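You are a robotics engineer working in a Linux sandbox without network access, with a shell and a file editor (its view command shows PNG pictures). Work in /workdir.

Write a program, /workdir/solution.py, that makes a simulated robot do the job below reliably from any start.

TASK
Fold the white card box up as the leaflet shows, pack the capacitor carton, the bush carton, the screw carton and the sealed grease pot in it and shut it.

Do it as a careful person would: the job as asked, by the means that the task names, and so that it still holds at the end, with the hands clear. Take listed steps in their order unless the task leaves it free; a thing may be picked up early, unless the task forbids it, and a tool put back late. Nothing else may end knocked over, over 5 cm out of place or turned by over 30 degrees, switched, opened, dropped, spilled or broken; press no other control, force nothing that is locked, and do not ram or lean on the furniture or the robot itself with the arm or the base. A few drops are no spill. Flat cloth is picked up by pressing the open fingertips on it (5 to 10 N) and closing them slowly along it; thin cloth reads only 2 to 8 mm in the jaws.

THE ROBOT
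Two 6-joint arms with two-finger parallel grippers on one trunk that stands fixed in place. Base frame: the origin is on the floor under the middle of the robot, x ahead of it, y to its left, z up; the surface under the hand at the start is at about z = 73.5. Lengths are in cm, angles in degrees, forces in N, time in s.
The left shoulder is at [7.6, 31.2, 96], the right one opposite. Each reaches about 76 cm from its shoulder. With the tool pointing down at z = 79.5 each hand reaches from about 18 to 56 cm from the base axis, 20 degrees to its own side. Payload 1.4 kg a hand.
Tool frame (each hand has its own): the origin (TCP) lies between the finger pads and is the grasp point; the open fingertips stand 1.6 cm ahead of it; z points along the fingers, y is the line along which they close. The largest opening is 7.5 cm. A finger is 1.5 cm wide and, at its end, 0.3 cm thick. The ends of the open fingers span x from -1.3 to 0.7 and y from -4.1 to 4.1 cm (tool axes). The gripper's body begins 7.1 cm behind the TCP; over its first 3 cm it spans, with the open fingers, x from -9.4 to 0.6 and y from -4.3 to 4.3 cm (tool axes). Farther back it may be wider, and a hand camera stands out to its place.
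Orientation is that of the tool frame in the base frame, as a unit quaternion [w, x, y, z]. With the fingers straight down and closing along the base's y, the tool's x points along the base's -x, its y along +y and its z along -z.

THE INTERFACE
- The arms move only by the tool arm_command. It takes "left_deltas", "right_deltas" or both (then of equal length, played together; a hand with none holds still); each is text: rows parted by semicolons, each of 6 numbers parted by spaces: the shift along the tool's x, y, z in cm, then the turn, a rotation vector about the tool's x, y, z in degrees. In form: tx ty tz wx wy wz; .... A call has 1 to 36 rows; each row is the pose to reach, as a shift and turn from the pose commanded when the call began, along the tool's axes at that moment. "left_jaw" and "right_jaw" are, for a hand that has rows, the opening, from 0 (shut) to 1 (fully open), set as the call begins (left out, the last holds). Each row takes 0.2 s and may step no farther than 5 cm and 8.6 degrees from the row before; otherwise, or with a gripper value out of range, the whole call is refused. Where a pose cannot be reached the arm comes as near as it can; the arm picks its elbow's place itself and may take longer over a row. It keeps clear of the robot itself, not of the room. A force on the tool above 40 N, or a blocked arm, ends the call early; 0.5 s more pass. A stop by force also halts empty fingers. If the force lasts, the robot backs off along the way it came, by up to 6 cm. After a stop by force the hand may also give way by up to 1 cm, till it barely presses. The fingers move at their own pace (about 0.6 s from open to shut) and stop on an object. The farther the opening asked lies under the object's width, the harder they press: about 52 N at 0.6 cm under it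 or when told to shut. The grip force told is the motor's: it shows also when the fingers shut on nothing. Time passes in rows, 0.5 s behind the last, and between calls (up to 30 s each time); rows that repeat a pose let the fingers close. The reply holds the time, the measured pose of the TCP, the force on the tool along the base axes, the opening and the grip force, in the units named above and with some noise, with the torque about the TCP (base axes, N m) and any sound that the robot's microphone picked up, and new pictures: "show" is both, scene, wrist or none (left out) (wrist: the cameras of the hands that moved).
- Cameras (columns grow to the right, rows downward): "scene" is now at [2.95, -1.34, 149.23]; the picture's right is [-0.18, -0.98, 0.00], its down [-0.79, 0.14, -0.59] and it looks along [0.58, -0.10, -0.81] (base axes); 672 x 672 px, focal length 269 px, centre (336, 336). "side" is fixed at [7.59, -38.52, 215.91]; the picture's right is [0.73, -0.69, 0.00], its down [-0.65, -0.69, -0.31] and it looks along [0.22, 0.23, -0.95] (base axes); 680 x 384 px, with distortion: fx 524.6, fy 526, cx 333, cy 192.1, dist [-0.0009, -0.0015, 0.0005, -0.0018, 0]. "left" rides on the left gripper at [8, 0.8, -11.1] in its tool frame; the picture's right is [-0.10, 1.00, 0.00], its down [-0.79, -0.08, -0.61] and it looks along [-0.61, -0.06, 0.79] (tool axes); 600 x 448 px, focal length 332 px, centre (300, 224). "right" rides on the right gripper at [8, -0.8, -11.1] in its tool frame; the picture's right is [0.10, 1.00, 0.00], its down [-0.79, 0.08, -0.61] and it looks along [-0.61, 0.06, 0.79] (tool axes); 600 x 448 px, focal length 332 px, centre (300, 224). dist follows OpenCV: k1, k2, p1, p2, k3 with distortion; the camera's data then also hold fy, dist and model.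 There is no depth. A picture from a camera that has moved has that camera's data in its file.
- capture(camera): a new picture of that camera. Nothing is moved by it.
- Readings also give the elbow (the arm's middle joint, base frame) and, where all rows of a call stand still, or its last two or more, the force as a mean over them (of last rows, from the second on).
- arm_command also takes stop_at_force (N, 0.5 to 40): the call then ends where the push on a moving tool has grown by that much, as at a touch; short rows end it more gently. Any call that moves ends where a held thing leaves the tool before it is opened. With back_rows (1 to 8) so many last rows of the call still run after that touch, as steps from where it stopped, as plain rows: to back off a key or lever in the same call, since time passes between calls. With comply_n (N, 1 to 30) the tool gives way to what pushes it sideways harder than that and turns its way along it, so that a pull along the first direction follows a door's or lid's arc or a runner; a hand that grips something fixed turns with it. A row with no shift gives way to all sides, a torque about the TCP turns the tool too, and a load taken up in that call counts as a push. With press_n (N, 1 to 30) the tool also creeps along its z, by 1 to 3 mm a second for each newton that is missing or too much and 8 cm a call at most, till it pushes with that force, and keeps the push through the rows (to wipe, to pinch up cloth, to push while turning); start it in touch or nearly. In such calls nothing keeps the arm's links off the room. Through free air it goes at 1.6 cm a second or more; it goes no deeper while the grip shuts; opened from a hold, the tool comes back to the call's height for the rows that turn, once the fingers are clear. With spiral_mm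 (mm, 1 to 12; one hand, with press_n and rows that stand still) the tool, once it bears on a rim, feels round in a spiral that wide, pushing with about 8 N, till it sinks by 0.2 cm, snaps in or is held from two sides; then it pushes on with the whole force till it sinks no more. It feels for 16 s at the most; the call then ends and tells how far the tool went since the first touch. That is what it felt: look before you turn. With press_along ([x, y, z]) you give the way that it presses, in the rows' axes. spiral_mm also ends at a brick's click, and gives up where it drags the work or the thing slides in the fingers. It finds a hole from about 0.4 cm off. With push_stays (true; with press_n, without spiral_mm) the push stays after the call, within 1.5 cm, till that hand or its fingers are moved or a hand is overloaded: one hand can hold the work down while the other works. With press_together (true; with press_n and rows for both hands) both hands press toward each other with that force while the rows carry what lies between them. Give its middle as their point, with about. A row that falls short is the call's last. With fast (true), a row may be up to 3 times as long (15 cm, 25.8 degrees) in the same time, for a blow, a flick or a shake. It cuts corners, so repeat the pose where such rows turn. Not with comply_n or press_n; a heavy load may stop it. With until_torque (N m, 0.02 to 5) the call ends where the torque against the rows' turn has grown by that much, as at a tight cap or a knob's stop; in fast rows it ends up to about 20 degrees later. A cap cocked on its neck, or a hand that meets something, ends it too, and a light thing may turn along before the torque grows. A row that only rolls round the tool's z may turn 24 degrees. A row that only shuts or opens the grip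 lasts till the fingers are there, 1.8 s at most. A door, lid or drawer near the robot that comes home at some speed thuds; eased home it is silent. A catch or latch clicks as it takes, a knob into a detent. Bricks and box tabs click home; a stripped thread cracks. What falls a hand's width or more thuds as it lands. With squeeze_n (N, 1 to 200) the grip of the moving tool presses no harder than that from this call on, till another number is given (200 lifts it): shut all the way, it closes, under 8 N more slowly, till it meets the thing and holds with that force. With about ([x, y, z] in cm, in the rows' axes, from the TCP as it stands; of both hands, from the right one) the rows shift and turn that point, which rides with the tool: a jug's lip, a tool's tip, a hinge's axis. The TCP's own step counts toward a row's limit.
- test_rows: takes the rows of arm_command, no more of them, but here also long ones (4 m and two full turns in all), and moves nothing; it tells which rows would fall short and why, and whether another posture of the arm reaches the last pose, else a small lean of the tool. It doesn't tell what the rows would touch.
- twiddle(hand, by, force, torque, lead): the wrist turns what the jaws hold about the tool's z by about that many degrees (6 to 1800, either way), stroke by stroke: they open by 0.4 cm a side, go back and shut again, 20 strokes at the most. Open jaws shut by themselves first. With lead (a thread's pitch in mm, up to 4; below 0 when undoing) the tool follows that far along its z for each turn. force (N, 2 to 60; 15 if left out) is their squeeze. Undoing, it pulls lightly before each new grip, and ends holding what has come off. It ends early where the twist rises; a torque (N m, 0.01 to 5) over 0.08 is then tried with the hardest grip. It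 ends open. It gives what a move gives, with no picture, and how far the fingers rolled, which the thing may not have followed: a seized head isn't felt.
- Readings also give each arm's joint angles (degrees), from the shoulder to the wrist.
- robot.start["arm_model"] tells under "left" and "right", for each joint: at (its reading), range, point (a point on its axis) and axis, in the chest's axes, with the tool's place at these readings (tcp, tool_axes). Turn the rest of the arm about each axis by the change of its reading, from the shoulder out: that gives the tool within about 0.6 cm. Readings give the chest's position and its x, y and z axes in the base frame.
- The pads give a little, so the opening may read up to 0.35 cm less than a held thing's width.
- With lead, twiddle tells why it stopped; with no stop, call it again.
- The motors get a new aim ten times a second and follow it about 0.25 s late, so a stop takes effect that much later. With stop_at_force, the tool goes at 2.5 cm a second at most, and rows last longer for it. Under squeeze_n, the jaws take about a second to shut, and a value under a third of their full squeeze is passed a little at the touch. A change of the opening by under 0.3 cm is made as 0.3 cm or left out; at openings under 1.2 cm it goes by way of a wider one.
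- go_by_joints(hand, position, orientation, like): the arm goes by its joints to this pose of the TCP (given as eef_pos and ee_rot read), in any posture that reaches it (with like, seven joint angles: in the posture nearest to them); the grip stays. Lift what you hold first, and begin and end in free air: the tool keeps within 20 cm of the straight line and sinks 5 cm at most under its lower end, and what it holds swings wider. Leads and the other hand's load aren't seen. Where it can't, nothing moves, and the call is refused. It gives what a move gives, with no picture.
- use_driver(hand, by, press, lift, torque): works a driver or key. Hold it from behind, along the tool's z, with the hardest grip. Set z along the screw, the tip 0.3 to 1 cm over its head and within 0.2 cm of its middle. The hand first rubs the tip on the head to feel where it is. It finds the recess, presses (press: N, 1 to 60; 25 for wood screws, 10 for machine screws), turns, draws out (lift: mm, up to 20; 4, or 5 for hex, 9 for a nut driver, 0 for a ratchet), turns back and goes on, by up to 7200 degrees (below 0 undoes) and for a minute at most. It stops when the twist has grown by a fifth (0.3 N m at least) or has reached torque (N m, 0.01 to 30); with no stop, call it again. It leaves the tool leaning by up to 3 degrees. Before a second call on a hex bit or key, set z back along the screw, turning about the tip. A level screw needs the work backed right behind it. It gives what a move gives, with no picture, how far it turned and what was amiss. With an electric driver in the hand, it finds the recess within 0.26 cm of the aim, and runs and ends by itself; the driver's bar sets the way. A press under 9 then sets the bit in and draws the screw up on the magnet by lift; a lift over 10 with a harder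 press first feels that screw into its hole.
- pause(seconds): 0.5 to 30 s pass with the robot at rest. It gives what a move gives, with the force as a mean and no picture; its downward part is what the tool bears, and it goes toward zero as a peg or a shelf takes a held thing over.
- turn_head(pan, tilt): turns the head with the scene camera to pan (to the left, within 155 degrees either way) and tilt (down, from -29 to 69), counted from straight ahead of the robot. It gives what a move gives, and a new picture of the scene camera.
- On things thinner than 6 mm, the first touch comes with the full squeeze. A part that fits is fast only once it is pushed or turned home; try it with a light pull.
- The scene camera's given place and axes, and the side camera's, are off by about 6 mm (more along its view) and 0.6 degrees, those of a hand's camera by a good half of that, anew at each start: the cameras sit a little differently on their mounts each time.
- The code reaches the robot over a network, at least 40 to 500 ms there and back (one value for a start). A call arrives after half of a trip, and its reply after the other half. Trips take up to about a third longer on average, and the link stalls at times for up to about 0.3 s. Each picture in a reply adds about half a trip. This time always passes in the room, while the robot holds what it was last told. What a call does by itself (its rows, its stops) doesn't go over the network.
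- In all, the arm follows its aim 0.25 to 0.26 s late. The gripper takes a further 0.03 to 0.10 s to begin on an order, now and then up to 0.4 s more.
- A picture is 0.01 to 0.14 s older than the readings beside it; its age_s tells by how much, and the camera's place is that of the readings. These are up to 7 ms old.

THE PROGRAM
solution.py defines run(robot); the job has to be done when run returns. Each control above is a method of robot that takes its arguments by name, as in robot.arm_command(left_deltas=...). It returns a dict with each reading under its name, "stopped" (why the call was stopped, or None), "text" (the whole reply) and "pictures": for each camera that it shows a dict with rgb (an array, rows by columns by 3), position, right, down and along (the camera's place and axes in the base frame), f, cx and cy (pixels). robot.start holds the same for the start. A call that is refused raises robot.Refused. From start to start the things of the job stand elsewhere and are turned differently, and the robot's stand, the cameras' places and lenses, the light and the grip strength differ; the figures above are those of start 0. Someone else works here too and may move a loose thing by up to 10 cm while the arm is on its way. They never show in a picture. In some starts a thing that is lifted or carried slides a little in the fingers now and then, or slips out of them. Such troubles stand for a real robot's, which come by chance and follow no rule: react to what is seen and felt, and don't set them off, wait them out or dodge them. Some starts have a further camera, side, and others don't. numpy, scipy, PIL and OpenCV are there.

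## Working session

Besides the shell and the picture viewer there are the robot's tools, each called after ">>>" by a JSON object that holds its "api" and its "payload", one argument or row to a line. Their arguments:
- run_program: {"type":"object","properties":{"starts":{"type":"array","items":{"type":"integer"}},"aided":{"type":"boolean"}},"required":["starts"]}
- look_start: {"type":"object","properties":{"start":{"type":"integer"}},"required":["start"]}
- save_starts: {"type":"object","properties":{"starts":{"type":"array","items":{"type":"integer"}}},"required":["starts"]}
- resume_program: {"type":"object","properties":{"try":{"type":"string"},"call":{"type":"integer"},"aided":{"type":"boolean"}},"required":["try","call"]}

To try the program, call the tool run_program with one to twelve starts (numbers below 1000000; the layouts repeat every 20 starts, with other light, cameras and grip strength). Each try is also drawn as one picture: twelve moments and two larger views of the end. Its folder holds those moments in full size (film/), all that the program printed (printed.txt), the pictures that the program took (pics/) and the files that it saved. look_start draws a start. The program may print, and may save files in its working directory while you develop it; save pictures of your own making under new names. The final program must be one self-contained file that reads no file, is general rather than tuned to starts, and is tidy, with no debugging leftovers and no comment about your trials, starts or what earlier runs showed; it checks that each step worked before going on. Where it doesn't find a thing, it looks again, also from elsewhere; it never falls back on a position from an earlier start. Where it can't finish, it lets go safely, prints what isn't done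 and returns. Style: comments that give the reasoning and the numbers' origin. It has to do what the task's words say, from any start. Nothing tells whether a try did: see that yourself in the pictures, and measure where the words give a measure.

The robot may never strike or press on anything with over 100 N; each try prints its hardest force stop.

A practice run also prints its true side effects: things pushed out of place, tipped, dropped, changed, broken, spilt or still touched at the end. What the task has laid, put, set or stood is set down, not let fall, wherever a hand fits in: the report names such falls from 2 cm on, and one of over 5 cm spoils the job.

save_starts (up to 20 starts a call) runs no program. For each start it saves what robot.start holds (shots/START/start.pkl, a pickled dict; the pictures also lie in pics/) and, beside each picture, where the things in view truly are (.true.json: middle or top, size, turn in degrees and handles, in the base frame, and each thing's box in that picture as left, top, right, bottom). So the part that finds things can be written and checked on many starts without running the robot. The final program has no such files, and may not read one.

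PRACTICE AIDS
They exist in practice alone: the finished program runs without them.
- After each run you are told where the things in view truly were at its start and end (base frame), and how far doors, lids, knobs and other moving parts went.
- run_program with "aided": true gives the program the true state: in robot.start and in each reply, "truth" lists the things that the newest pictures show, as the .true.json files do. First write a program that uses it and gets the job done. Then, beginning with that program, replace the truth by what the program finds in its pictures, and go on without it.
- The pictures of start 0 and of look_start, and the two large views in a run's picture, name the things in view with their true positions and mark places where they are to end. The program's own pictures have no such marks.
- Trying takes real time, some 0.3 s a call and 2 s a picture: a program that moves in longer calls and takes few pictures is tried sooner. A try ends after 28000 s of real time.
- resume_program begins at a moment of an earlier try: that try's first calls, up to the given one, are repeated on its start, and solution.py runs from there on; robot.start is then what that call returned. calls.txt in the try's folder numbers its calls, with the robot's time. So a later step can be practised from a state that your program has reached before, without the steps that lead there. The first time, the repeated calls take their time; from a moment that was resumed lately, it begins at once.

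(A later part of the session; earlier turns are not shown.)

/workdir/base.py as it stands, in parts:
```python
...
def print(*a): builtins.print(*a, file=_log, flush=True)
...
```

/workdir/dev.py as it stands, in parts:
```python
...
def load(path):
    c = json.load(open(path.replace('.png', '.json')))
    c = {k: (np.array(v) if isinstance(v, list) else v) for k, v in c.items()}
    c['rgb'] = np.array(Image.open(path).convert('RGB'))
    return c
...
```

```bash
cd /workdir; ls; cat base.py; cat kin.py
```

```text
__pycache__
base.py
dev.py
exp
kin.py
last.sh
lib.py
log.sh
mk.sh
mklib.sh
model.py
pics
runs
sh.py
shots
solution.py
start0
tmp
vis.py
import numpy as np, cv2, time
from scipy.spatial.transform import Rotation as Rot
np.set_printoptions(precision=2, suppress=True, linewidth=200)
def quat_mat(q):
    return Rot.from_quat([q[1], q[2], q[3], q[0]]).as_matrix()
def mat_quat(R):
    x, y, z, w = Rot.from_matrix(R).as_quat(); return [w, x, y, z]
def unit(v):
    v = np.asarray(v, float); return v / np.linalg.norm(v)
def frame(z, x):
    z = unit(z); x = np.asarray(x, float); x = unit(x - z * (x @ z))
    return np.column_stack([x, np.cross(z, x), z])
def rot(axis, deg):
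    return Rot.from_rotvec(unit(axis) * np.radians(deg)).as_matrix()
def V(*a): return np.array(a, float)
def angle(A, B): return np.degrees(Rot.from_matrix(A.T @ B).magnitude())
TIP = V(-0.3, 0, 1.6)
import pickle, builtins
_log = open('log.txt', 'w')
def print(*a): builtins.print(*a, file=_log, flush=True)
DATA = []
class Rig:
    def __init__(s, robot):
        s.robot = robot; s.last = robot.start; s.truth = {}
        s.cmd = {h: s.read(h) for h in ('left', 'right')}
        s.note(robot.start); s.n = 0
    def note(s, o):
        if 'left_eef_pos' in o: s.last = o
        t = o.get('truth')
        if t:
            if isinstance(t, dict): t = t.get('things', t)
            s.fresh = {x['name'].replace('white card box', '').strip() or 'box': x for x in t}
            s.truth.update(s.fresh)
        return o
    def box(s):
        b = s.truth['box']; o = V(*b['centre']); o[2] = 73.5
        return o, rot([0, 0, 1], b['yaw'])
    def angles(s):
        b = s.truth['box']
        return ' '.join('%s=%.0f' % (''.join(w[0] for w in k.split()) if ' ' in k else k, v['now']) for k, v in sorted(s.fresh.items()) if 'now' in v) + ' box %s %s %s' % (b['centre'], b['yaw'], b['tilt'])
    def read(s, h):
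        return np.array(s.last[h + '_eef_pos'], float), quat_mat(s.last[h + '_ee_rot'])
    def tip(s, h):
        p, R = s.read(h); return p + R @ TIP
    def look(s, cam='scene'):
        s.n += 1
        return s.note(s.robot.capture(camera=cam))
    def path(s, h, way, step, turn):
        p0, R0 = s.cmd[h]; out = []
        for p, R in way:
            n = max(1, int(np.ceil(np.linalg.norm(p - p0) / step)), int(np.ceil(angle(R0, R) / turn)))
            w = Rot.from_matrix(R0.T @ R).as_rotvec()
            out += [(p0 + (p - p0) * (i + 1) / n, R0 @ Rot.from_rotvec(w * (i + 1) / n).as_matrix()) for i in range(n)]
            p0, R0 = p, R
        return out
    def move(s, step=3.0, turn=7.0, **kw):
        """left= / right= : (tip, R) or list of them"""
        P = {}
        for h in ('left', 'right'):
            if h in kw:
                w = kw.pop(h); w = w if isinstance(w, list) else [w]
                P[h] = s.path(h, [(p - R @ TIP, R) for p, R in w], step, turn)
        n = max(len(v) for v in P.values())
        for h in P: P[h] += [P[h][-1]] * (n - len(P[h]))
        for a in range(0, n, 36):
            args = dict(kw)
            if a + 36 < n: args.pop('show', None)
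            for h in P:
                p0, R0 = s.cmd[h]; rows = P[h][a:a + 36]
                args[h + '_deltas'] = '; '.join(' '.join('%.3f' % v for v in np.r_[R0.T @ (p - p0), np.degrees(Rot.from_matrix(R0.T @ R).as_rotvec())]) for p, R in rows)
                s.cmd[h] = rows[-1]
            o = s.note(s.robot.arm_command(**args)); s.n += 1
            DATA.append((s.n, dict(s.cmd), {k: v for k, v in o.items() if k not in ('pictures', 'arm_model')})); pickle.dump(DATA, open('data.pkl', 'wb'))
            extra = [l for l in o['text'].split('\n') if not any(l.startswith(k) for k in ('stops so far', 'clock', 'left_', 'right_', 'chest', 'head', 'left joints', 'right joints'))]
            if 'stop_at_force' not in kw and not o['stopped']: extra = [l for l in extra if 'mean' not in l]
            if extra or o['stopped']: print('   !', s.n, o['stopped'], extra)
            if o['stopped'] or 'press_n' in kw or any('reach' in l for l in extra):
                for h in P: s.cmd[h] = s.read(h)
                break
        return o
    def say(s, h, tag=''):
        o, B = s.box(); p, R = s.cmd[h]
        print(s.n, tag, h[0], 'tip', B.T @ (s.tip(h) - o), 'cmd', B.T @ (p + R @ TIP - o), 'F', B.T @ V(*s.last[h + '_ft_force']), 'dR %.1f' % angle(R, s.read(h)[1]), 'open', s.last[h + '_opening'])
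LIM = np.array([[-148, 173], [-88, 118], [2, 175], [-88, 88], [2, 178], [-118, 118]], float)
def ik(h, p, R):
    """joint angles (no dummy) and chain points; None if out of reach"""
    sg = 1 if h == 'right' else -1
    base = V(6, -30 * sg, 96)
    Wp = p - R @ V(4.4, 0, 16.65)
    d = Wp - base; az = np.arctan2(d[1], d[0])
    e = V(np.cos(az), np.sin(az), 0); n = V(-e[1], e[0], 0); up = V(0, 0, 1)
    z = R[:, 2]; d4 = unit(z - n * (z @ n))
    J4 = Wp - 7.4 * d4; S = base + 2 * e
    a, b = (J4 - S) @ e, (J4 - S)[2]; D = np.hypot(a, b)
    c = (D * D - 26.4 ** 2 - 25.23 ** 2) / (2 * 26.4 * 25.23)
    if abs(c) > 1: return None
    bend = np.arccos(c)
    q2 = np.arctan2(a, b) - np.arctan2(25.23 * np.sin(bend), 26.4 + 25.23 * np.cos(bend))
    q3 = np.degrees(bend) + 13.77
    t4 = np.degrees(np.arctan2(d4 @ e, d4[2]))
    q4 = (t4 - np.degrees(q2) - q3 + 180) % 360 - 180
    q5 = 90 - sg * np.degrees(np.arcsin(np.clip(z @ n, -1, 1)))
    x0 = np.cross(n, d4)
    q6 = sg * np.degrees(np.arctan2(np.cross(x0, R[:, 0]) @ z, x0 @ R[:, 0]))
    E = S + 26.4 * (e * np.sin(q2) + up * np.cos(q2))
    return V(sg * np.degrees(az), np.degrees(q2), q3, q4, q5, q6), (S, E, J4, Wp)
def margin(h, p, R):
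    s = ik(h, p, R)
    if s is None: return -99
    q = s[0]; lim = LIM.copy(); lim[2, 0] = 20
    return float(np.min(np.minimum(q - lim[:, 0], lim[:, 1] - q)))
def jac(h, p, R):
    """joint axes (columns: linear part at the TCP in m, angular part), for the readings' signs"""
    sg = 1 if h == 'right' else -1
    q, (S, E, J4, Wp) = ik(h, p, R)
    az = np.radians(q[0] * sg); n = V(-np.sin(az), np.cos(az), 0)
    d4 = unit(Wp - J4); a5 = np.cross(n, d4)
    axes = [V(0, 0, sg), n, n, n, sg * a5, sg * R[:, 2]]
    pts = [V(6, -30 * sg, 96), S, E, J4, Wp, Wp]
    return q, np.array([np.r_[np.cross(a, (p - c) / 100), a] for a, c in zip(axes, pts)]).T
STIFF = V(300, 280, 250, 17, 17, 13)
def loaded(h, tip, R, F, at=None, M=(0, 0, 0)):
    """the pose to command so that the hand, standing at (tip, R), pushes with F at the point at"""
    p = tip - R @ TIP; at = tip if at is None else at
    q, (S, E, J4, Wp) = ik(h, p, R); sg = 1 if h == 'right' else -1
    az = np.radians(q[0] * sg); n = V(-np.sin(az), np.cos(az), 0)
    axes = [V(0, 0, 1), n, n, n, np.cross(n, unit(Wp - J4)), R[:, 2]]
    pts = [V(6, -30 * sg, 96), S, E, J4, Wp, Wp]
    for a, c, k in list(zip(axes, pts, STIFF))[::-1]:
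        Q = rot(a, np.degrees(a @ (np.cross((at - c) / 100, F) + M) / k))
        tip, R = c + Q @ (tip - c), Q @ R
    return tip, R
def easy(h, tip, z, roll=0):
    """tool axes with z as given and the last joint at about roll"""
    d = tip - V(6, -30 if h == 'right' else 30, 0); d[2] = 0
    return rot(z, roll) @ frame(z, -d)
def rolled(h, tip, z, roll):
    """tool axes with z as given and the last joint at roll"""
    R = easy(h, tip, z)
    for _ in range(4):
        s = ik(h, tip - R @ TIP, R)
        if s is None: break
        R = rot(z, (roll - s[0][5]) * (1 if h == 'right' else -1)) @ R
    return R
def transit(r, h, tip, R, height=14, **kw):
    """up, across with the last joint kept within its range, and down"""
    p0, R0 = r.cmd[h]; t0 = p0 + R0 @ TIP; top = 73.5 + height
    a, b = V(*t0[:2], max(t0[2], top)), V(*tip[:2], max(tip[2], top))
    q0, q1 = ik(h, p0, R0)[0][5], ik(h, tip - R @ TIP, R)[0][5]
    way = [(a, R0)]
    for f in np.linspace(0, 1, 7)[1:-1]:
        t = a + (b - a) * f
        way.append((t, rolled(h, t, unit(R0[:, 2] * (1 - f) + R[:, 2] * f), q0 + (q1 - q0) * f)))
    return r.move(**{h: way + [(b, R), (tip, R)]}, **kw)
def marg(h, t, R, F=None, at=None):
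    m = margin(h, t - R @ TIP, R)
    if m < 0: return m
    if F is not None: t, R = loaded(h, t, R, F, at)
    return min(m, margin(h, t - R @ TIP, R), ((t - R @ (TIP + V(4.4, 0, 16.65)))[0] - 19) * 3)
```

```bash
cd /workdir; cat model.py; cat vis.py; cat exp/fold.py; cat exp/e12.py; cat exp/e10.py; cat exp/e11.py
```

```text
TABLE = 73.5
T = 0.28
def mirrored(half):
    return half + [(-x, y) for x, y in half[::-1]]
def build_panels():
    P = {}
    def add(name, parent, pivot, axis, outline):
        pts = np.array(outline, float)
        if np.sum(pts[:, 0] * np.roll(pts[:, 1], -1) - pts[:, 1] * np.roll(pts[:, 0], -1)) < 0:
            pts = pts[::-1]
        P[name] = dict(parent=parent, pivot=V(*pivot, T / 2), axis=V(*axis, 0), outline=pts)
    add('floor', None, (0, 0), (1, 0), mirrored([(9.15, -8.65), (9.15, 8.65)]))
    add('front', 'floor', (0, -8.65), (-1, 0), mirrored([(9.15, -13.97), (9.15, -8.65)]))
    add('top', 'front', (0, -13.97), (-1, 0), mirrored([(8.8, -14.64), (8.8, -13.97)]))
    add('inner', 'top', (0, -14.64), (-1, 0), mirrored([(3.3, -19.83), (3.5, -20.13), (6.5, -20.13), (6.7, -19.83), (8.8, -19.83), (8.8, -14.64)]))
    add('back', 'floor', (0, 8.65), (1, 0), mirrored([(9.15, 8.65), (9.15, 13.9)]))
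    add('lid', 'back', (0, 13.9), (1, 0), mirrored([(8.75, 13.9), (8.75, 30.35)]))
    add('flap', 'lid', (0, 30.35), (1, 0), mirrored([(8.25, 30.35), (7.1, 34.8)]))
    for s, n in ((1, 'near'), (-1, 'far')):
        m = lambda pts: [(s * x, y) for x, y in pts]
        add(n, 'floor', (9.15 * s, 0), (0, -s), m([(9.15, -8.33), (14.5, -8.33), (14.5, 8.33), (9.15, 8.33)]))
        for e, k in ((-1, ' front'), (1, ' back')):
            add(n + k, n, (11.9 * s, 8.33 * e), (e, 0), m([(x, y * e) for x, y in [(9.45, 8.33), (14.3, 8.33), (14.3, 12.35), (13.3, 14.35), (9.45, 14.35)]]))
        add(n + ' wing', 'lid', (8.75 * s, 22), (0, -s), m([(8.75, 14.6), (9.5, 14.6), (11.2, 16.0), (12.25, 17.6), (13.25, 19.4), (13.25, 27.9), (8.75, 29.7)]))
    return P
PANELS = build_panels()
def panel_poses(angles):
    out = {}
    for n, p in PANELS.items():
        if p['parent'] is None:
            out[n] = (np.eye(3), np.zeros(3)); continue
        R0, t0 = out[p['parent']]; R = rot(p['axis'], angles.get(n, 0.0))
        out[n] = (R0 @ R, t0 + R0 @ (p['pivot'] - R @ p['pivot']))
    return out
from scipy.optimize import least_squares
NAMES = list(PANELS)
def _raster():
    img = np.full((600, 320), -1, np.int16)
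    for i, n in enumerate(NAMES):
        cv2.fillPoly(img, [np.round((PANELS[n]['outline'] + (16, 22)) * 160).astype(np.int32)], i, shift=4)
    return img
RASTER = _raster()
def panel_at(xy):
    ij = np.round((xy + (16, 22)) * 10).astype(int)
    return RASTER[np.clip(ij[..., 1], 0, 599), np.clip(ij[..., 0], 0, 319)]
def _samples():
    rows = []
    for i, n in enumerate(NAMES):
        o = PANELS[n]['outline']
        for a, b in zip(o, np.roll(o, -1, 0)):
            L = np.linalg.norm(b - a); d = (b - a) / L
            rows += [(i, *(a + d * t), *d) for t in np.arange(0.3, L - 0.25, 0.35)]
    rows = np.array(rows)
    return rows[:, 0].astype(int), rows[:, 1:3], rows[:, 3:5]
EDGE_PANEL, EDGE_XY, EDGE_DIR = _samples()
def stacked(angles):
    P = panel_poses(angles)
    return np.array([P[n][0] for n in NAMES]), np.array([P[n][1] for n in NAMES])
def cast(eye, dirs, Rs, ts):
    """first panel along each ray (box frame) and its distance"""
    e = np.einsum('pji,pj->pi', Rs, eye - ts); d = np.einsum('pji,nj->pni', Rs, dirs)
    face = np.where(e[:, 2] > T / 2, T, 0.0)
    t = (face - e[:, 2])[:, None] / np.where(abs(d[..., 2]) < 1e-6, 1e-6, d[..., 2])
    hit = (t > 0) & (panel_at(np.clip(e[:, None, :2] + t[..., None] * d[..., :2], -99, 99)) == np.arange(len(Rs))[:, None])
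    t = np.where(hit, t, np.inf)
    return np.where(hit.any(0), t.argmin(0), -1), t.min(0)
FINGER = np.array([(0.5, 0, 1.8), (0.5, .3, 1.8), (-1, 0, 1.8), (-1, .3, 1.8), (.3, 2.9, -6.3), (.3, 0, -7), (-6, 0, -7), (-6, 2.9, -7)])
class Eye:
    """one picture with its camera's pose; pivot is the point about which the pose error turns"""
    def __init__(s, pic, pos, axes, pivot, mask=None):
        s.pic, s.pos, s.axes, s.pivot = pic, pos, axes, pivot
        s.f, s.c = pic['f'], V(pic['cx'] - .5, pic['cy'] - .5)
        im = cv2.GaussianBlur(pic['rgb'].astype('f'), (0, 0), .7) + 4
        s.warm = np.log(im[..., 0] / im[..., 2]); s.blue = im[..., 2].copy()
        if mask is not None: s.blue[mask > 0] = np.nan
    def pixels(s, Q):
        return Q[..., :2] / np.maximum(Q[..., 2:], .5) * s.f + s.c
def edge_points(eye, box, angles, x, hinges, sel=slice(None), side=None):
    """edge samples in the camera's axes for the offsets x"""
    ang = dict(angles)
    for n, d in zip(hinges, x[9:]): ang[n] = ang.get(n, 0) + d
    Rs, ts = stacked(ang)
    B = rot([0, 0, 1], box[2] + x[2]); o = V(box[0] + x[0], box[1] + x[1], TABLE)
    E = Rot.from_rotvec(np.radians(x[6:9])).as_matrix()
    pos = B.T @ (eye.pivot + E @ (eye.pos - eye.pivot) + x[3:6] - o); axes = B.T @ E @ eye.axes
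    k = EDGE_PANEL[sel]
    if side is None: side = np.where(np.einsum('pj,pj->p', Rs[:, :, 2], pos - ts) > T / 2, T, 0.0)[k]
    P = np.einsum('nij,nj->ni', Rs[k], np.c_[EDGE_XY[sel], side]) + ts[k]
    return (P - pos) @ axes, side, pos, axes, Rs, ts
def measure(eye, box, angles, x, hinges, reach):
    Q, side, pos, axes, Rs, ts = edge_points(eye, box, angles, x, hinges)
    k = EDGE_PANEL; u = eye.pixels(Q)
    along = np.einsum('nij,nj->ni', Rs[k][:, :, :2], EDGE_DIR) @ axes
    out = np.einsum('nij,nj->ni', Rs[k][:, :, :2], EDGE_DIR[:, ::-1] * (1, -1)) @ axes
    t = eye.pixels(Q + .05 * along) - u; t /= np.linalg.norm(t, axis=1)[:, None] + 1e-9
    n = t[:, ::-1] * (1, -1); n *= np.sign(((eye.pixels(Q + .05 * out) - u) * n).sum(1))[:, None]
    h, w = eye.blue.shape
    def hits(d):
        return cast(pos, np.c_[(u + d * n - eye.c) / eye.f, np.ones(len(u))] @ axes.T, Rs, ts)
    wide = np.maximum(3, .5 * eye.f / np.maximum(Q[:, 2:], 1))
    seen = (Q[:, 2] > 3) & (u > 2).all(1) & (u < (w - 3, h - 3)).all(1) & (hits(-2)[0] == k) & (hits(2.5)[0] < 0) & (hits(wide)[0] < 0)
    sel = np.flatnonzero(seen)
    if len(sel) == 0: return sel, side[sel], u[sel], n[sel], 0
    u, n = u[sel], n[sel]
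    d = np.arange(-reach - 4, reach + 4.1, .5); G = (u[:, None] + n[:, None] * d[:, None]).astype('f')
    L, C = (cv2.remap(I, G[..., 0], G[..., 1], cv2.INTER_LINEAR, borderValue=np.nan) for I in (eye.blue, eye.warm))
    drop = np.nan_to_num(L[:, 7:-9] - L[:, 9:-7])
    ok = (C[:, 16:] - C[:, :-16] > .15) & (C[:, :-16] < .35) & (L[:, :-16] > 50) & (L[:, :-16] > 1.2 * L[:, 16:])
    j = np.where(ok, drop, 0)[:, 1:-1].argmax(1) + 1; r = np.arange(len(j))
    a, b, c = drop[r, j - 1], drop[r, j], drop[r, j + 1]
    good = ok[r, j] & (b > 5) & (b >= a) & (b >= c)
    at = d[8:-8][j] + .25 * (a - c) / np.minimum(a - 2 * b + c, -1e-6)
    return sel[good], side[sel[good]], (u + n * at[:, None])[good], n[good], int(np.isfinite(L[:, len(d) // 2]).sum())
def fit(eye, box, angles, sigma, hinges=(), reaches=(40, 28, 18, 10, 5, 3)):
    x = np.zeros(len(sigma))
    for reach in reaches:
        sel, side, tgt, n, total = measure(eye, box, angles, x, hinges, reach)
        if len(sel) < 10: return x, 0, total
        scale = max(.6, reach / 6)
        def res(y):
            e = ((eye.pixels(edge_points(eye, box, angles, y * sigma, hinges, sel, side)[0]) - tgt) * n).sum(1) / scale
            return np.r_[np.sign(e) * np.sqrt(np.log1p(e * e)) * .7, y]
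        sol = least_squares(res, x / sigma, max_nfev=8, x_scale='jac'); x = sol.x * sigma
    return x, int((abs(sol.fun[:len(sel)]) < .8).sum()), total
def find_tip(pic, guess):
    """the topmost point of a dark finger against white card"""
    u0, v0 = np.round(guess).astype(int)
    g = cv2.resize(pic['rgb'][v0 - 22:v0 + 22, u0 - 22:u0 + 22].mean(2).astype('f'), None, fx=4, fy=4, interpolation=cv2.INTER_CUBIC)
    dark, light = np.percentile(g[-24:], 8), np.percentile(g, 80)
    if light < dark + 30: return None
    n, lab, st, _ = cv2.connectedComponentsWithStats((g < (dark + light) / 2).astype(np.uint8))
    best = [i for i in range(1, n) if st[i, 1] > 4 and st[i, 1] + st[i, 3] == len(g) and st[i, 4] > 600]
    if len(best) != 1: return None
    m = lab == best[0]; top = np.argmax(m.sum(1) >= 8); cols = np.flatnonzero(m[top + 5])
    if len(cols) > 40: return None
    return V(u0 - 22 + (cols.mean() + .5) / 4 - .5, v0 - 22 + top / 4 - .5)
Z = V(0, 0, 1)
CREASES = {'far': ((-9.15, 0), (-1, 0), 5.35, 'left side'), 'near': ((9.15, 0), (1, 0), 5.35, 'right side'),
           'fwing': ((-8.75, 23), (-1, 0), 4.5, 'left lid wing'), 'nwing': ((8.75, 23), (1, 0), 4.5, 'right lid wing'),
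           'flap': ((0, 30.35), (0, 1), 4.45, 'lid flap'), 'inner': ((0, -13.97), (0, -1), 5.86, 'inner wall')}
def overfold(r, h, name, goal, LEAN=38):
    c, out0, L, tname = CREASES[name]
    def locate():
        o, B = r.box(); out = B @ V(*out0, 0)
        return o + B @ V(*c, .4), out, np.cross(out, Z)
    C, out, e = locate()
    def score(s, psi):
        R0 = frame(-Z + np.tan(np.radians(psi)) * e, s * e); m = 25
        for l, a, g in ((0, .4, 6), (LEAN, .4, 5.5), (LEAN, 5, 5), (0, 5, 7.5)):
            R = rot(e, l) @ R0; P = C - a * out
            m = min(m, marg(h, P + rot(e, l) @ out * g / 2, R, -28 * Z, P))
        return m - abs(psi - 5 * s) * .4
    _, s, psi = max((score(s, psi), s, psi) for s in (1, -1) for psi in range(-30, 31, 5))
    print(name, 'side', s, 'psi', psi, 'score %.0f' % _)
    def pose(P, th, gap, F=0):
        R = rot(e, th) @ frame(-Z + np.tan(np.radians(psi)) * e, s * e)
        return loaded(h, P + rot(e, th) @ out * gap / 2, R, -F * Z, P)
    def across():
        y = r.read(h)[1][:, 1]; return y * np.sign(y @ out)
    inner = lambda: r.tip(h) - across() * gap() / 2
    gap = lambda: r.last[h + '_opening']
    F = lambda: V(*r.last[h + '_ft_force'])
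    cop = lambda: (V(*r.last[h + '_wrist_torque']) @ e) / max(F()[2], 3) * 100
    def say(t=''):
        d = inner() - locate()[0]
        print(r.n, t, 'in %.2f %.2f' % (-d @ out, d[2]), 'th %.1f' % np.degrees(np.arcsin(across()[2])), 'F %.0f %.0f' % (F() @ out, F()[2]), 'cop %.1f' % cop(), 'g', gap(), r.last[h + '_gripper_force'], r.angles())
    mv = lambda w, **k: r.move(**{h: w}, **{a.replace('jaw', h + '_jaw'): b for a, b in k.items()})
    th = 0; th0 = 0
    for k in range(6):
        C, out, e = locate()
        a = min(6.9 - L * np.cos(np.radians(th0)), L + .5)
        P = C - a * out; g = 7.5
        if k == 0: transit(r, h, *pose(P + 2 * Z, 0, g), **{h + '_jaw': 1}, squeeze_n=200)
        else: mv([pose(P + 2 * Z, th + 8, g)])
        mv(pose(P, th, g, 8), step=.5)
        mv([pose(P, th, g, 30)] * 2, step=.5); say('down a=%.1f' % a)
        if k == 0:
            for i in range(10):
                if cop() > -g * .3: break
                th -= 1; mv(pose(P, th, g, 30))
            say('level %d' % th)
        g = a + L * np.cos(np.radians(th0))
        mv([pose(P, th, g, 30)] * 5, jaw=0, squeeze_n=15); say('shut')
        if k == 0: th += 1.5
        for d in (LEAN / 3, LEAN * 2 / 3, LEAN, LEAN):
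            mv([pose(P, th + d, gap(), 32)] * 2, turn=4, show='wrist'); say('lean %d' % d)
            if gap() < 3.3: break
        if gap() < 3.3:
            mv([pose(P, th + 25, 1.8, 30)] * 3, jaw=1.8 / 7.5, squeeze_n=25, show='wrist'); say('over'); d = 25
            mv([pose(P, th + 15, 1.5, 30)] * 3, jaw=1.5 / 7.5, show='wrist'); say('flat'); d = 15
        mv([pose(P, th + d, gap(), 10)]); mv([pose(P + .5 * Z, th + d, 7.5, 0)] * 2 + [pose(P + 3 * Z, th + d / 2, 7.5, 0)], jaw=1, show='wrist'); say('free')
        th0 = r.truth[tname]['now']
        if th0 > goal: break
    mv(pose(P + 10 * Z, th + d / 2, 7.5, 0))
def run(robot):
    r = Rig(robot)
    overfold(r, 'right', 'far', 80)
    overfold(r, 'right', 'near', 80)
Z = V(0, 0, 1)
def pinch(r, h, c, out, L, psi, s, tag):
    o, B = r.box(); C = o + B @ V(*c, 0); out = B @ V(*out, 0); e = np.cross(out, Z)
    R0 = frame(-Z + np.tan(np.radians(psi)) * e, s * e)
    sg = -np.sign(R0[:, 1] @ out)
    def pose(P, th, gap, F=0, Fx=0):
        R = rot(e, th) @ R0
        return loaded(h, P - sg * R[:, 1] * gap / 2, R, -F * Z - Fx * out, P)
    def inner():
        p, R = r.read(h); return r.tip(h) + sg * R[:, 1] * r.last[h + '_opening'] / 2
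    F = lambda: V(*r.last[h + '_ft_force'])
    def share():
        return (V(*r.last[h + '_wrist_torque']) @ e) / F()[2] * 100
    def say(t=''):
        p, R = r.read(h); g = r.last[h + '_opening']; d = inner() - C
        print(r.n, tag, t, 'in %.2f %.2f' % (-d @ out, d[2]), 'th %.1f' % np.degrees(np.arcsin(-sg * R[2, 1])), 'Fin %.1f Fz %.1f' % (F() @ out, F()[2]), 'cop %.1f' % share(), g, r.last[h + '_gripper_force'], r.angles())
    mv = lambda w, **k: r.move(**{h: w}, **{a.replace('jaw', h + '_jaw'): b for a, b in k.items()})
    g = L + 1.8
    P = C - 1.1 * out + .45 * Z
    mv(pose(P + 12 * Z, 0, g), jaw=g / 7.5, squeeze_n=200)
    mv(pose(P + Z, 0, g))
    mv(pose(P, 0, g, 12), step=.4); say('down')
    def level(th, g, Fz):
        for i in range(12):
            if share() > -g * .2: break
            th -= 1
            mv(pose(P, th, g, Fz)); say('level %d' % th)
        return th
    th = level(0, g, 12)
    g2 = L + .4
    P = P + out * .3
    mv([pose(P, th, g2, 10)] * 4, jaw=g2 / 7.5); say('narrow'); g = g2
    P[:2] = inner()[:2]
    mv([pose(P, th, g, 33)] * 2, step=.5); say('press')
    th = level(th, g, 33)
    def away(d, g2):
        mv([pose(P, th + d, g2, 8)] * 4, jaw=g2 / 7.5, show='wrist'); say('open')
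        mv(pose(P + 3 * Z, th + d / 2, g2, 0), show='wrist'); say('free')
    for k, (a, Fz, N) in enumerate(((None, 33, 19), (2.0, 30, 13), (2.8, 30, 13), (3.2, 30, 13))):
        if a:
            P = C - a * out + .45 * Z; g = 7.5
            mv(pose(P + Z, th + 2, g)); mv(pose(P, th + 2, g, Fz), step=.5); say('down')
            if k == 1: th += 2
        mv([pose(P, th, g - .3, Fz)] * 7, jaw=0, squeeze_n=N, show='wrist'); say('shut')
        for d in (12, 24, 35):
            g = r.last[h + '_opening']
            mv(pose(P, th + d, g, Fz), turn=3, show='wrist'); say(th + d)
        away(d, 7.5)
    P = C - .3 * out + .45 * Z
    for d in (10, 25, 40, 50):
        mv(pose(P + Z, th, 7.5)); mv(pose(P, th, 7.5, 15), step=.5)
        mv([pose(P, th, g, 15) for g in (7, 6, 5, 4, 3, 2, 1, .3, .3, .3)], jaw=0, squeeze_n=200, show='wrist'); say('faces')
        mv(pose(P, th + d, .3, 15), turn=4, show='wrist'); say(d)
        away(d, 7.5)
    r.note(r.robot.pause(seconds=30)); r.look(h); say('later')
def run(robot):
    r = Rig(robot)
    pinch(r, 'right', (-9.15, 0), (-1, 0), 5.35, -10, 1, 'far')
Z = V(0, 0, 1)
def run(robot):
    r = Rig(robot); r.look('right'); r.look('scene'); o, B = r.box(); X, Y, _ = B.T
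    W = lambda *a: o + B @ V(*a)
    print(r.angles())
    C = W(-9.15, 5, .14); out = -X; e = np.cross(out, Z)
    R = frame(-Z - .45 * Y, Y); sg = -np.sign(R[:, 1] @ out)
    RL = easy('left', W(2, -6, 0), -Z + .35 * Y - .1 * X, 0)
    def pose(P, F=V(0, 0, 0)): return loaded('right', P + sg * R[:, 1] * 3.75, R, F, P)
    def say(t):
        d = r.tip('right') - sg * r.read('right')[1][:, 1] * 3.75 - C
        print(r.n, t, 'out %.2f z %.2f' % (d @ out, d[2]), B.T @ V(*r.last['right_ft_force']), B.T @ V(*r.last['left_ft_force']), r.angles())
    r.move(right=pose(C + 5 * out + 9 * Z), right_jaw=1)
    r.move(left=(W(0, -20, 15), RL), left_jaw=0)
    r.move(left=(W(2, -6, 2), RL)); r.move(left=(W(2, -6, 0), RL), step=.5); r.say('left'); r.move(left=loaded('left', W(2, -6, .3), RL, -25 * Z - 3 * X), step=.5); r.say('left')
    r.move(right=pose(C + 5 * out + 2.3 * Z)); say('down')
    for th in (60, 75, 90, 105, 120, 135, 150, 165, 175):
        d = rot(e, th) @ out; t = rot(e, th + 90) @ out
        P = C + 5.35 * d - 1.0 * Z if th <= 90 else C + 4.4 * d - .14 * t
        r.move(right=pose(P, 8 * t), step=.5, show='wrist'); say(th)
    r.move(right=pose(P + 8 * Z + 5 * out), step=1, show='both'); say('free')
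    r.note(robot.pause(seconds=30)); r.look('right'); say('later')
```

View /workdir/start0/pics/000_scene.png

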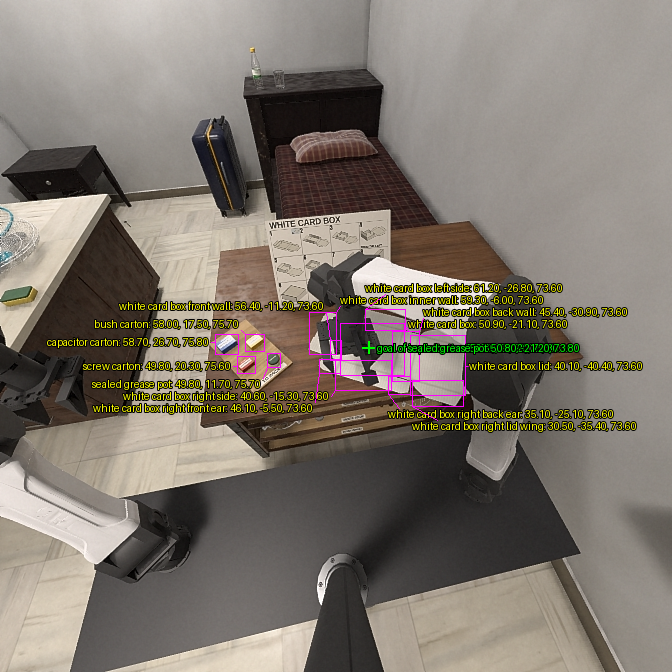

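```bash
cd /workdir; ls runs; ls runs/022_start8; ls runs/022_start8/pics | head; cat dev.py sh.py; cat shots/8/pics/*scene*.true.json | python3 -c "import json,sys; d=json.load(sys.stdin); print(json.dumps(d)[:5000])"; nproc; free -g; python3 -c "import mujoco; print(mujoco.__version__)"
```

```text
002_start7
003_start7
004_start17
005_start7
006_start7
007_start7
008_start7
009_start7
010_start7
011_start8
012_start8
013_start8
014_start8
015_start8
016_start8
017_start8
018_start8
019_start8
020_start8
021_start8
022_start8
calls.txt
data.pkl
film
film.png
log.txt
pics
printed.txt
solution.py
000_left.json
000_left.png
000_right.json
000_right.png
000_scene.json
000_scene.png
000_side.json
000_side.png
011_right.json
011_right.png
import json, glob, numpy as np, cv2
from PIL import Image
def load(path):
    c = json.load(open(path.replace('.png', '.json')))
    c = {k: (np.array(v) if isinstance(v, list) else v) for k, v in c.items()}
    c['rgb'] = np.array(Image.open(path).convert('RGB'))
    return c
def ray(c, u, v):
    return c['along'] + c['right'] * (u - c['cx']) / c['f'] + c['down'] * (v - c['cy']) / c['f']
def onz(c, u, v, z):
    d = ray(c, u, v); return c['position'] + d * (z - c['position'][2]) / d[2]
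def sheet(paths, out, cols=3, crop=None, scale=1, rot=False):
    ims = [Image.open(p).convert('RGB') if isinstance(p, str) else Image.fromarray(p) for p in paths]
    if crop: ims = [i.crop(crop) for i in ims]
    if rot: ims = [i.rotate(180) for i in ims]
    if scale != 1: ims = [i.resize((int(i.width * scale), int(i.height * scale)), Image.LANCZOS) for i in ims]
    w = max(i.width for i in ims); h = max(i.height for i in ims)
    W = Image.new('RGB', (w * cols, h * ((len(ims) + cols - 1) // cols)))
    for k, i in enumerate(ims): W.paste(i, ((k % cols) * w, (k // cols) * h))
    W.save(out)
def top(c, s=4, X=(0, 90), Y=(-65, 45), z=73.6):
    ys, xs = np.meshgrid(np.arange(Y[1], Y[0], -1 / s), np.arange(X[1], X[0], -1 / s))
    P = np.stack([xs, ys, xs * 0 + z], -1) - c['position']
    d = P @ c['along']; u = P @ c['right'] / d * c['f'] + c['cx']; v = P @ c['down'] / d * c['f'] + c['cy']
    return cv2.remap(c['rgb'], u.astype('f'), v.astype('f'), cv2.INTER_CUBIC)
def truth(i):
    T = {}
    for f in glob.glob(f'shots/{i}/pics/*.true.json'):
        for t in json.load(open(f))['things']: T[t['name']] = t
    return T
import sys, glob, os
from dev import *
# usage: sh.py run cam first last [cols] [scale] [crop l t r b]
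a = sys.argv
run = a[1] if a[1] != '-' else sorted(glob.glob('runs/*'))[-1]
fs = [f for f in sorted(glob.glob(f'{run}/pics/*.png')) if any(c in os.path.basename(f) for c in a[2].split(',')) and int(a[3]) <= int(os.path.basename(f)[:3]) <= int(a[4])]
print([os.path.basename(f)[:-4] for f in fs])
sheet(fs, 'tmp/a.png', cols=int(a[5]) if len(a) > 5 else 3, scale=float(a[6]) if len(a) > 6 else .6, crop=tuple(map(int, a[7:11])) if len(a) > 7 else None)
{"time_s": 0.0, "things": [{"name": "white card box", "centre": [40.6, -18.4, 73.6], "size": [18.3, 17.3, 0.3], "yaw": -178.0, "tilt": 0, "foot_top_z": [73.5, 73.8], "box": [359, 321, 438, 375]}, {"name": "capacitor carton", "centre": [55.3, 15.7, 75.8], "size": [5.6, 4.0, 2.2], "yaw": -123.0, "tilt": 0, "foot_top_z": [74.7, 76.9], "box": [245, 278, 273, 302]}, {"name": "white card box inside", "top": [40.6, -18.6, 73.8], "size": [15.6, 13.6], "yaw": -178.0}, {"name": "bush carton", "centre": [46.4, 13.2, 75.7], "size": [4.8, 3.4, 2.0], "yaw": -123.0, "tilt": 0, "foot_top_z": [74.7, 76.7], "box": [255, 308, 280, 330]}, {"name": "screw carton", "centre": [46.1, 21.8, 75.6], "size": [4.4, 3.0, 1.8], "yaw": -123.0, "tilt": 0, "foot_top_z": [74.7, 76.5], "box": [222, 312, 245, 332]}, {"name": "sealed grease pot", "centre": [38.1, 18.7, 75.7], "size": [4.0, 4.0, 2.1], "yaw": -123.0, "tilt": 0, "foot_top_z": [74.7, 76.8], "box": [234, 341, 252, 359]}, {"name": "white card box right front ear", "centre": [28.4, -7.6, 73.6], "handles": [[28.8, -5.3, 73.6]], "moves": "turns", "axis": [1.0, 0.03, 0.0], "pivot": [28.5, -10.5, 73.6], "now": -0.0, "shut_open": [90.0, 0.0], "box": [342, 376, 370, 397]}, {"name": "white card box right side", "centre": [28.8, -18.9, 73.6], "moves": "turns", "axis": [-0.03, 1.0, 0.0], "pivot": [31.5, -18.8, 73.6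], "now": -0.0, "shut_open": [90.0, 0.0], "box": [367, 369, 442, 397]}, {"name": "white card box front wall", "centre": [40.2, -7.1, 73.6], "moves": "turns", "axis": [1.0, 0.03, 0.0], "pivot": [40.3, -9.8, 73.6], "now": -0.0, "shut_open": [90.0, 0.0], "box": [336, 309, 366, 378]}, {"name": "white card box wall top", "centre": [40.1, -4.1, 73.6], "moves": "turns", "axis": [1.0, 0.03, 0.0], "pivot": [40.1, -4.5, 73.6], "now": -0.0, "shut_open": [90.0, 0.0], "box": [334, 312, 343, 376]}, {"name": "white card box inner wall", "centre": [40.0, -1.2, 73.6], "handles": [[40.0, 0.6, 73.6]], "moves": "turns", "axis": [1.0, 0.03, 0.0], "pivot": [40.1, -3.8, 73.6], "now": -0.0, "shut_open": [90.0, 0.0], "box": [314, 312, 341, 377]}, {"name": "white card box right back ear", "centre": [29.2, -30.1, 73.6], "handles": [[29.7, -32.3, 73.6]], "moves": "turns", "axis": [-1.0, -0.03, 0.0], "pivot": [29.0, -27.2, 73.6], "now": 0.0, "shut_open": [90.0, 0.0], "box": [437, 368, 466, 390]}, {"name": "white card box back wall", "centre": [41.0, -29.8, 73.6], "moves": "turns", "axis": [-1.0, -0.03, 0.0], "pivot": [40.9, -27.1, 73.6], "now": -0.0, "shut_open": [90.0, 0.0], "box": [426, 303, 460, 369]}, {"name": "white card box left front ear", "centre": [52.0, -6.8, 73.6], "handles": [[50.9, -4.6, 73.6]], "moves": "turns", "axis": [1.0, 0.03, 0.0], "pivot": [52.2, -9.7, 73.6], "now": -0.0, "shut_open": [90.0, 0.0], "box": [334, 297, 357, 310]}, {"name": "white card box left side", "centre": [52.4, -18.0, 73.6], "moves": "turns", "axis": [0.03, -1.0, 0.0], "pivot": [49.8, -18.1, 73.6], "now": 0.0, "shut_open": [90.0, 0.0]}, {"name": "white card box right lid wing", "centre": [30.6, -41.3, 73.6], "handles": [[29.0, -42.6, 73.6]], "moves": "turns", "axis": [-0.03, 1.0, 0.0], "pivot": [32.7, -40.9, 73.6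], "now": 0.0, "shut_open": [90.0, 0.0], "box": [462, 361, 523, 382]}]}
2
               total        used        free      shared  buff/cache   available
Mem:               3           0           3           0           0           3
Swap:              0           0           0
3.10.0
```

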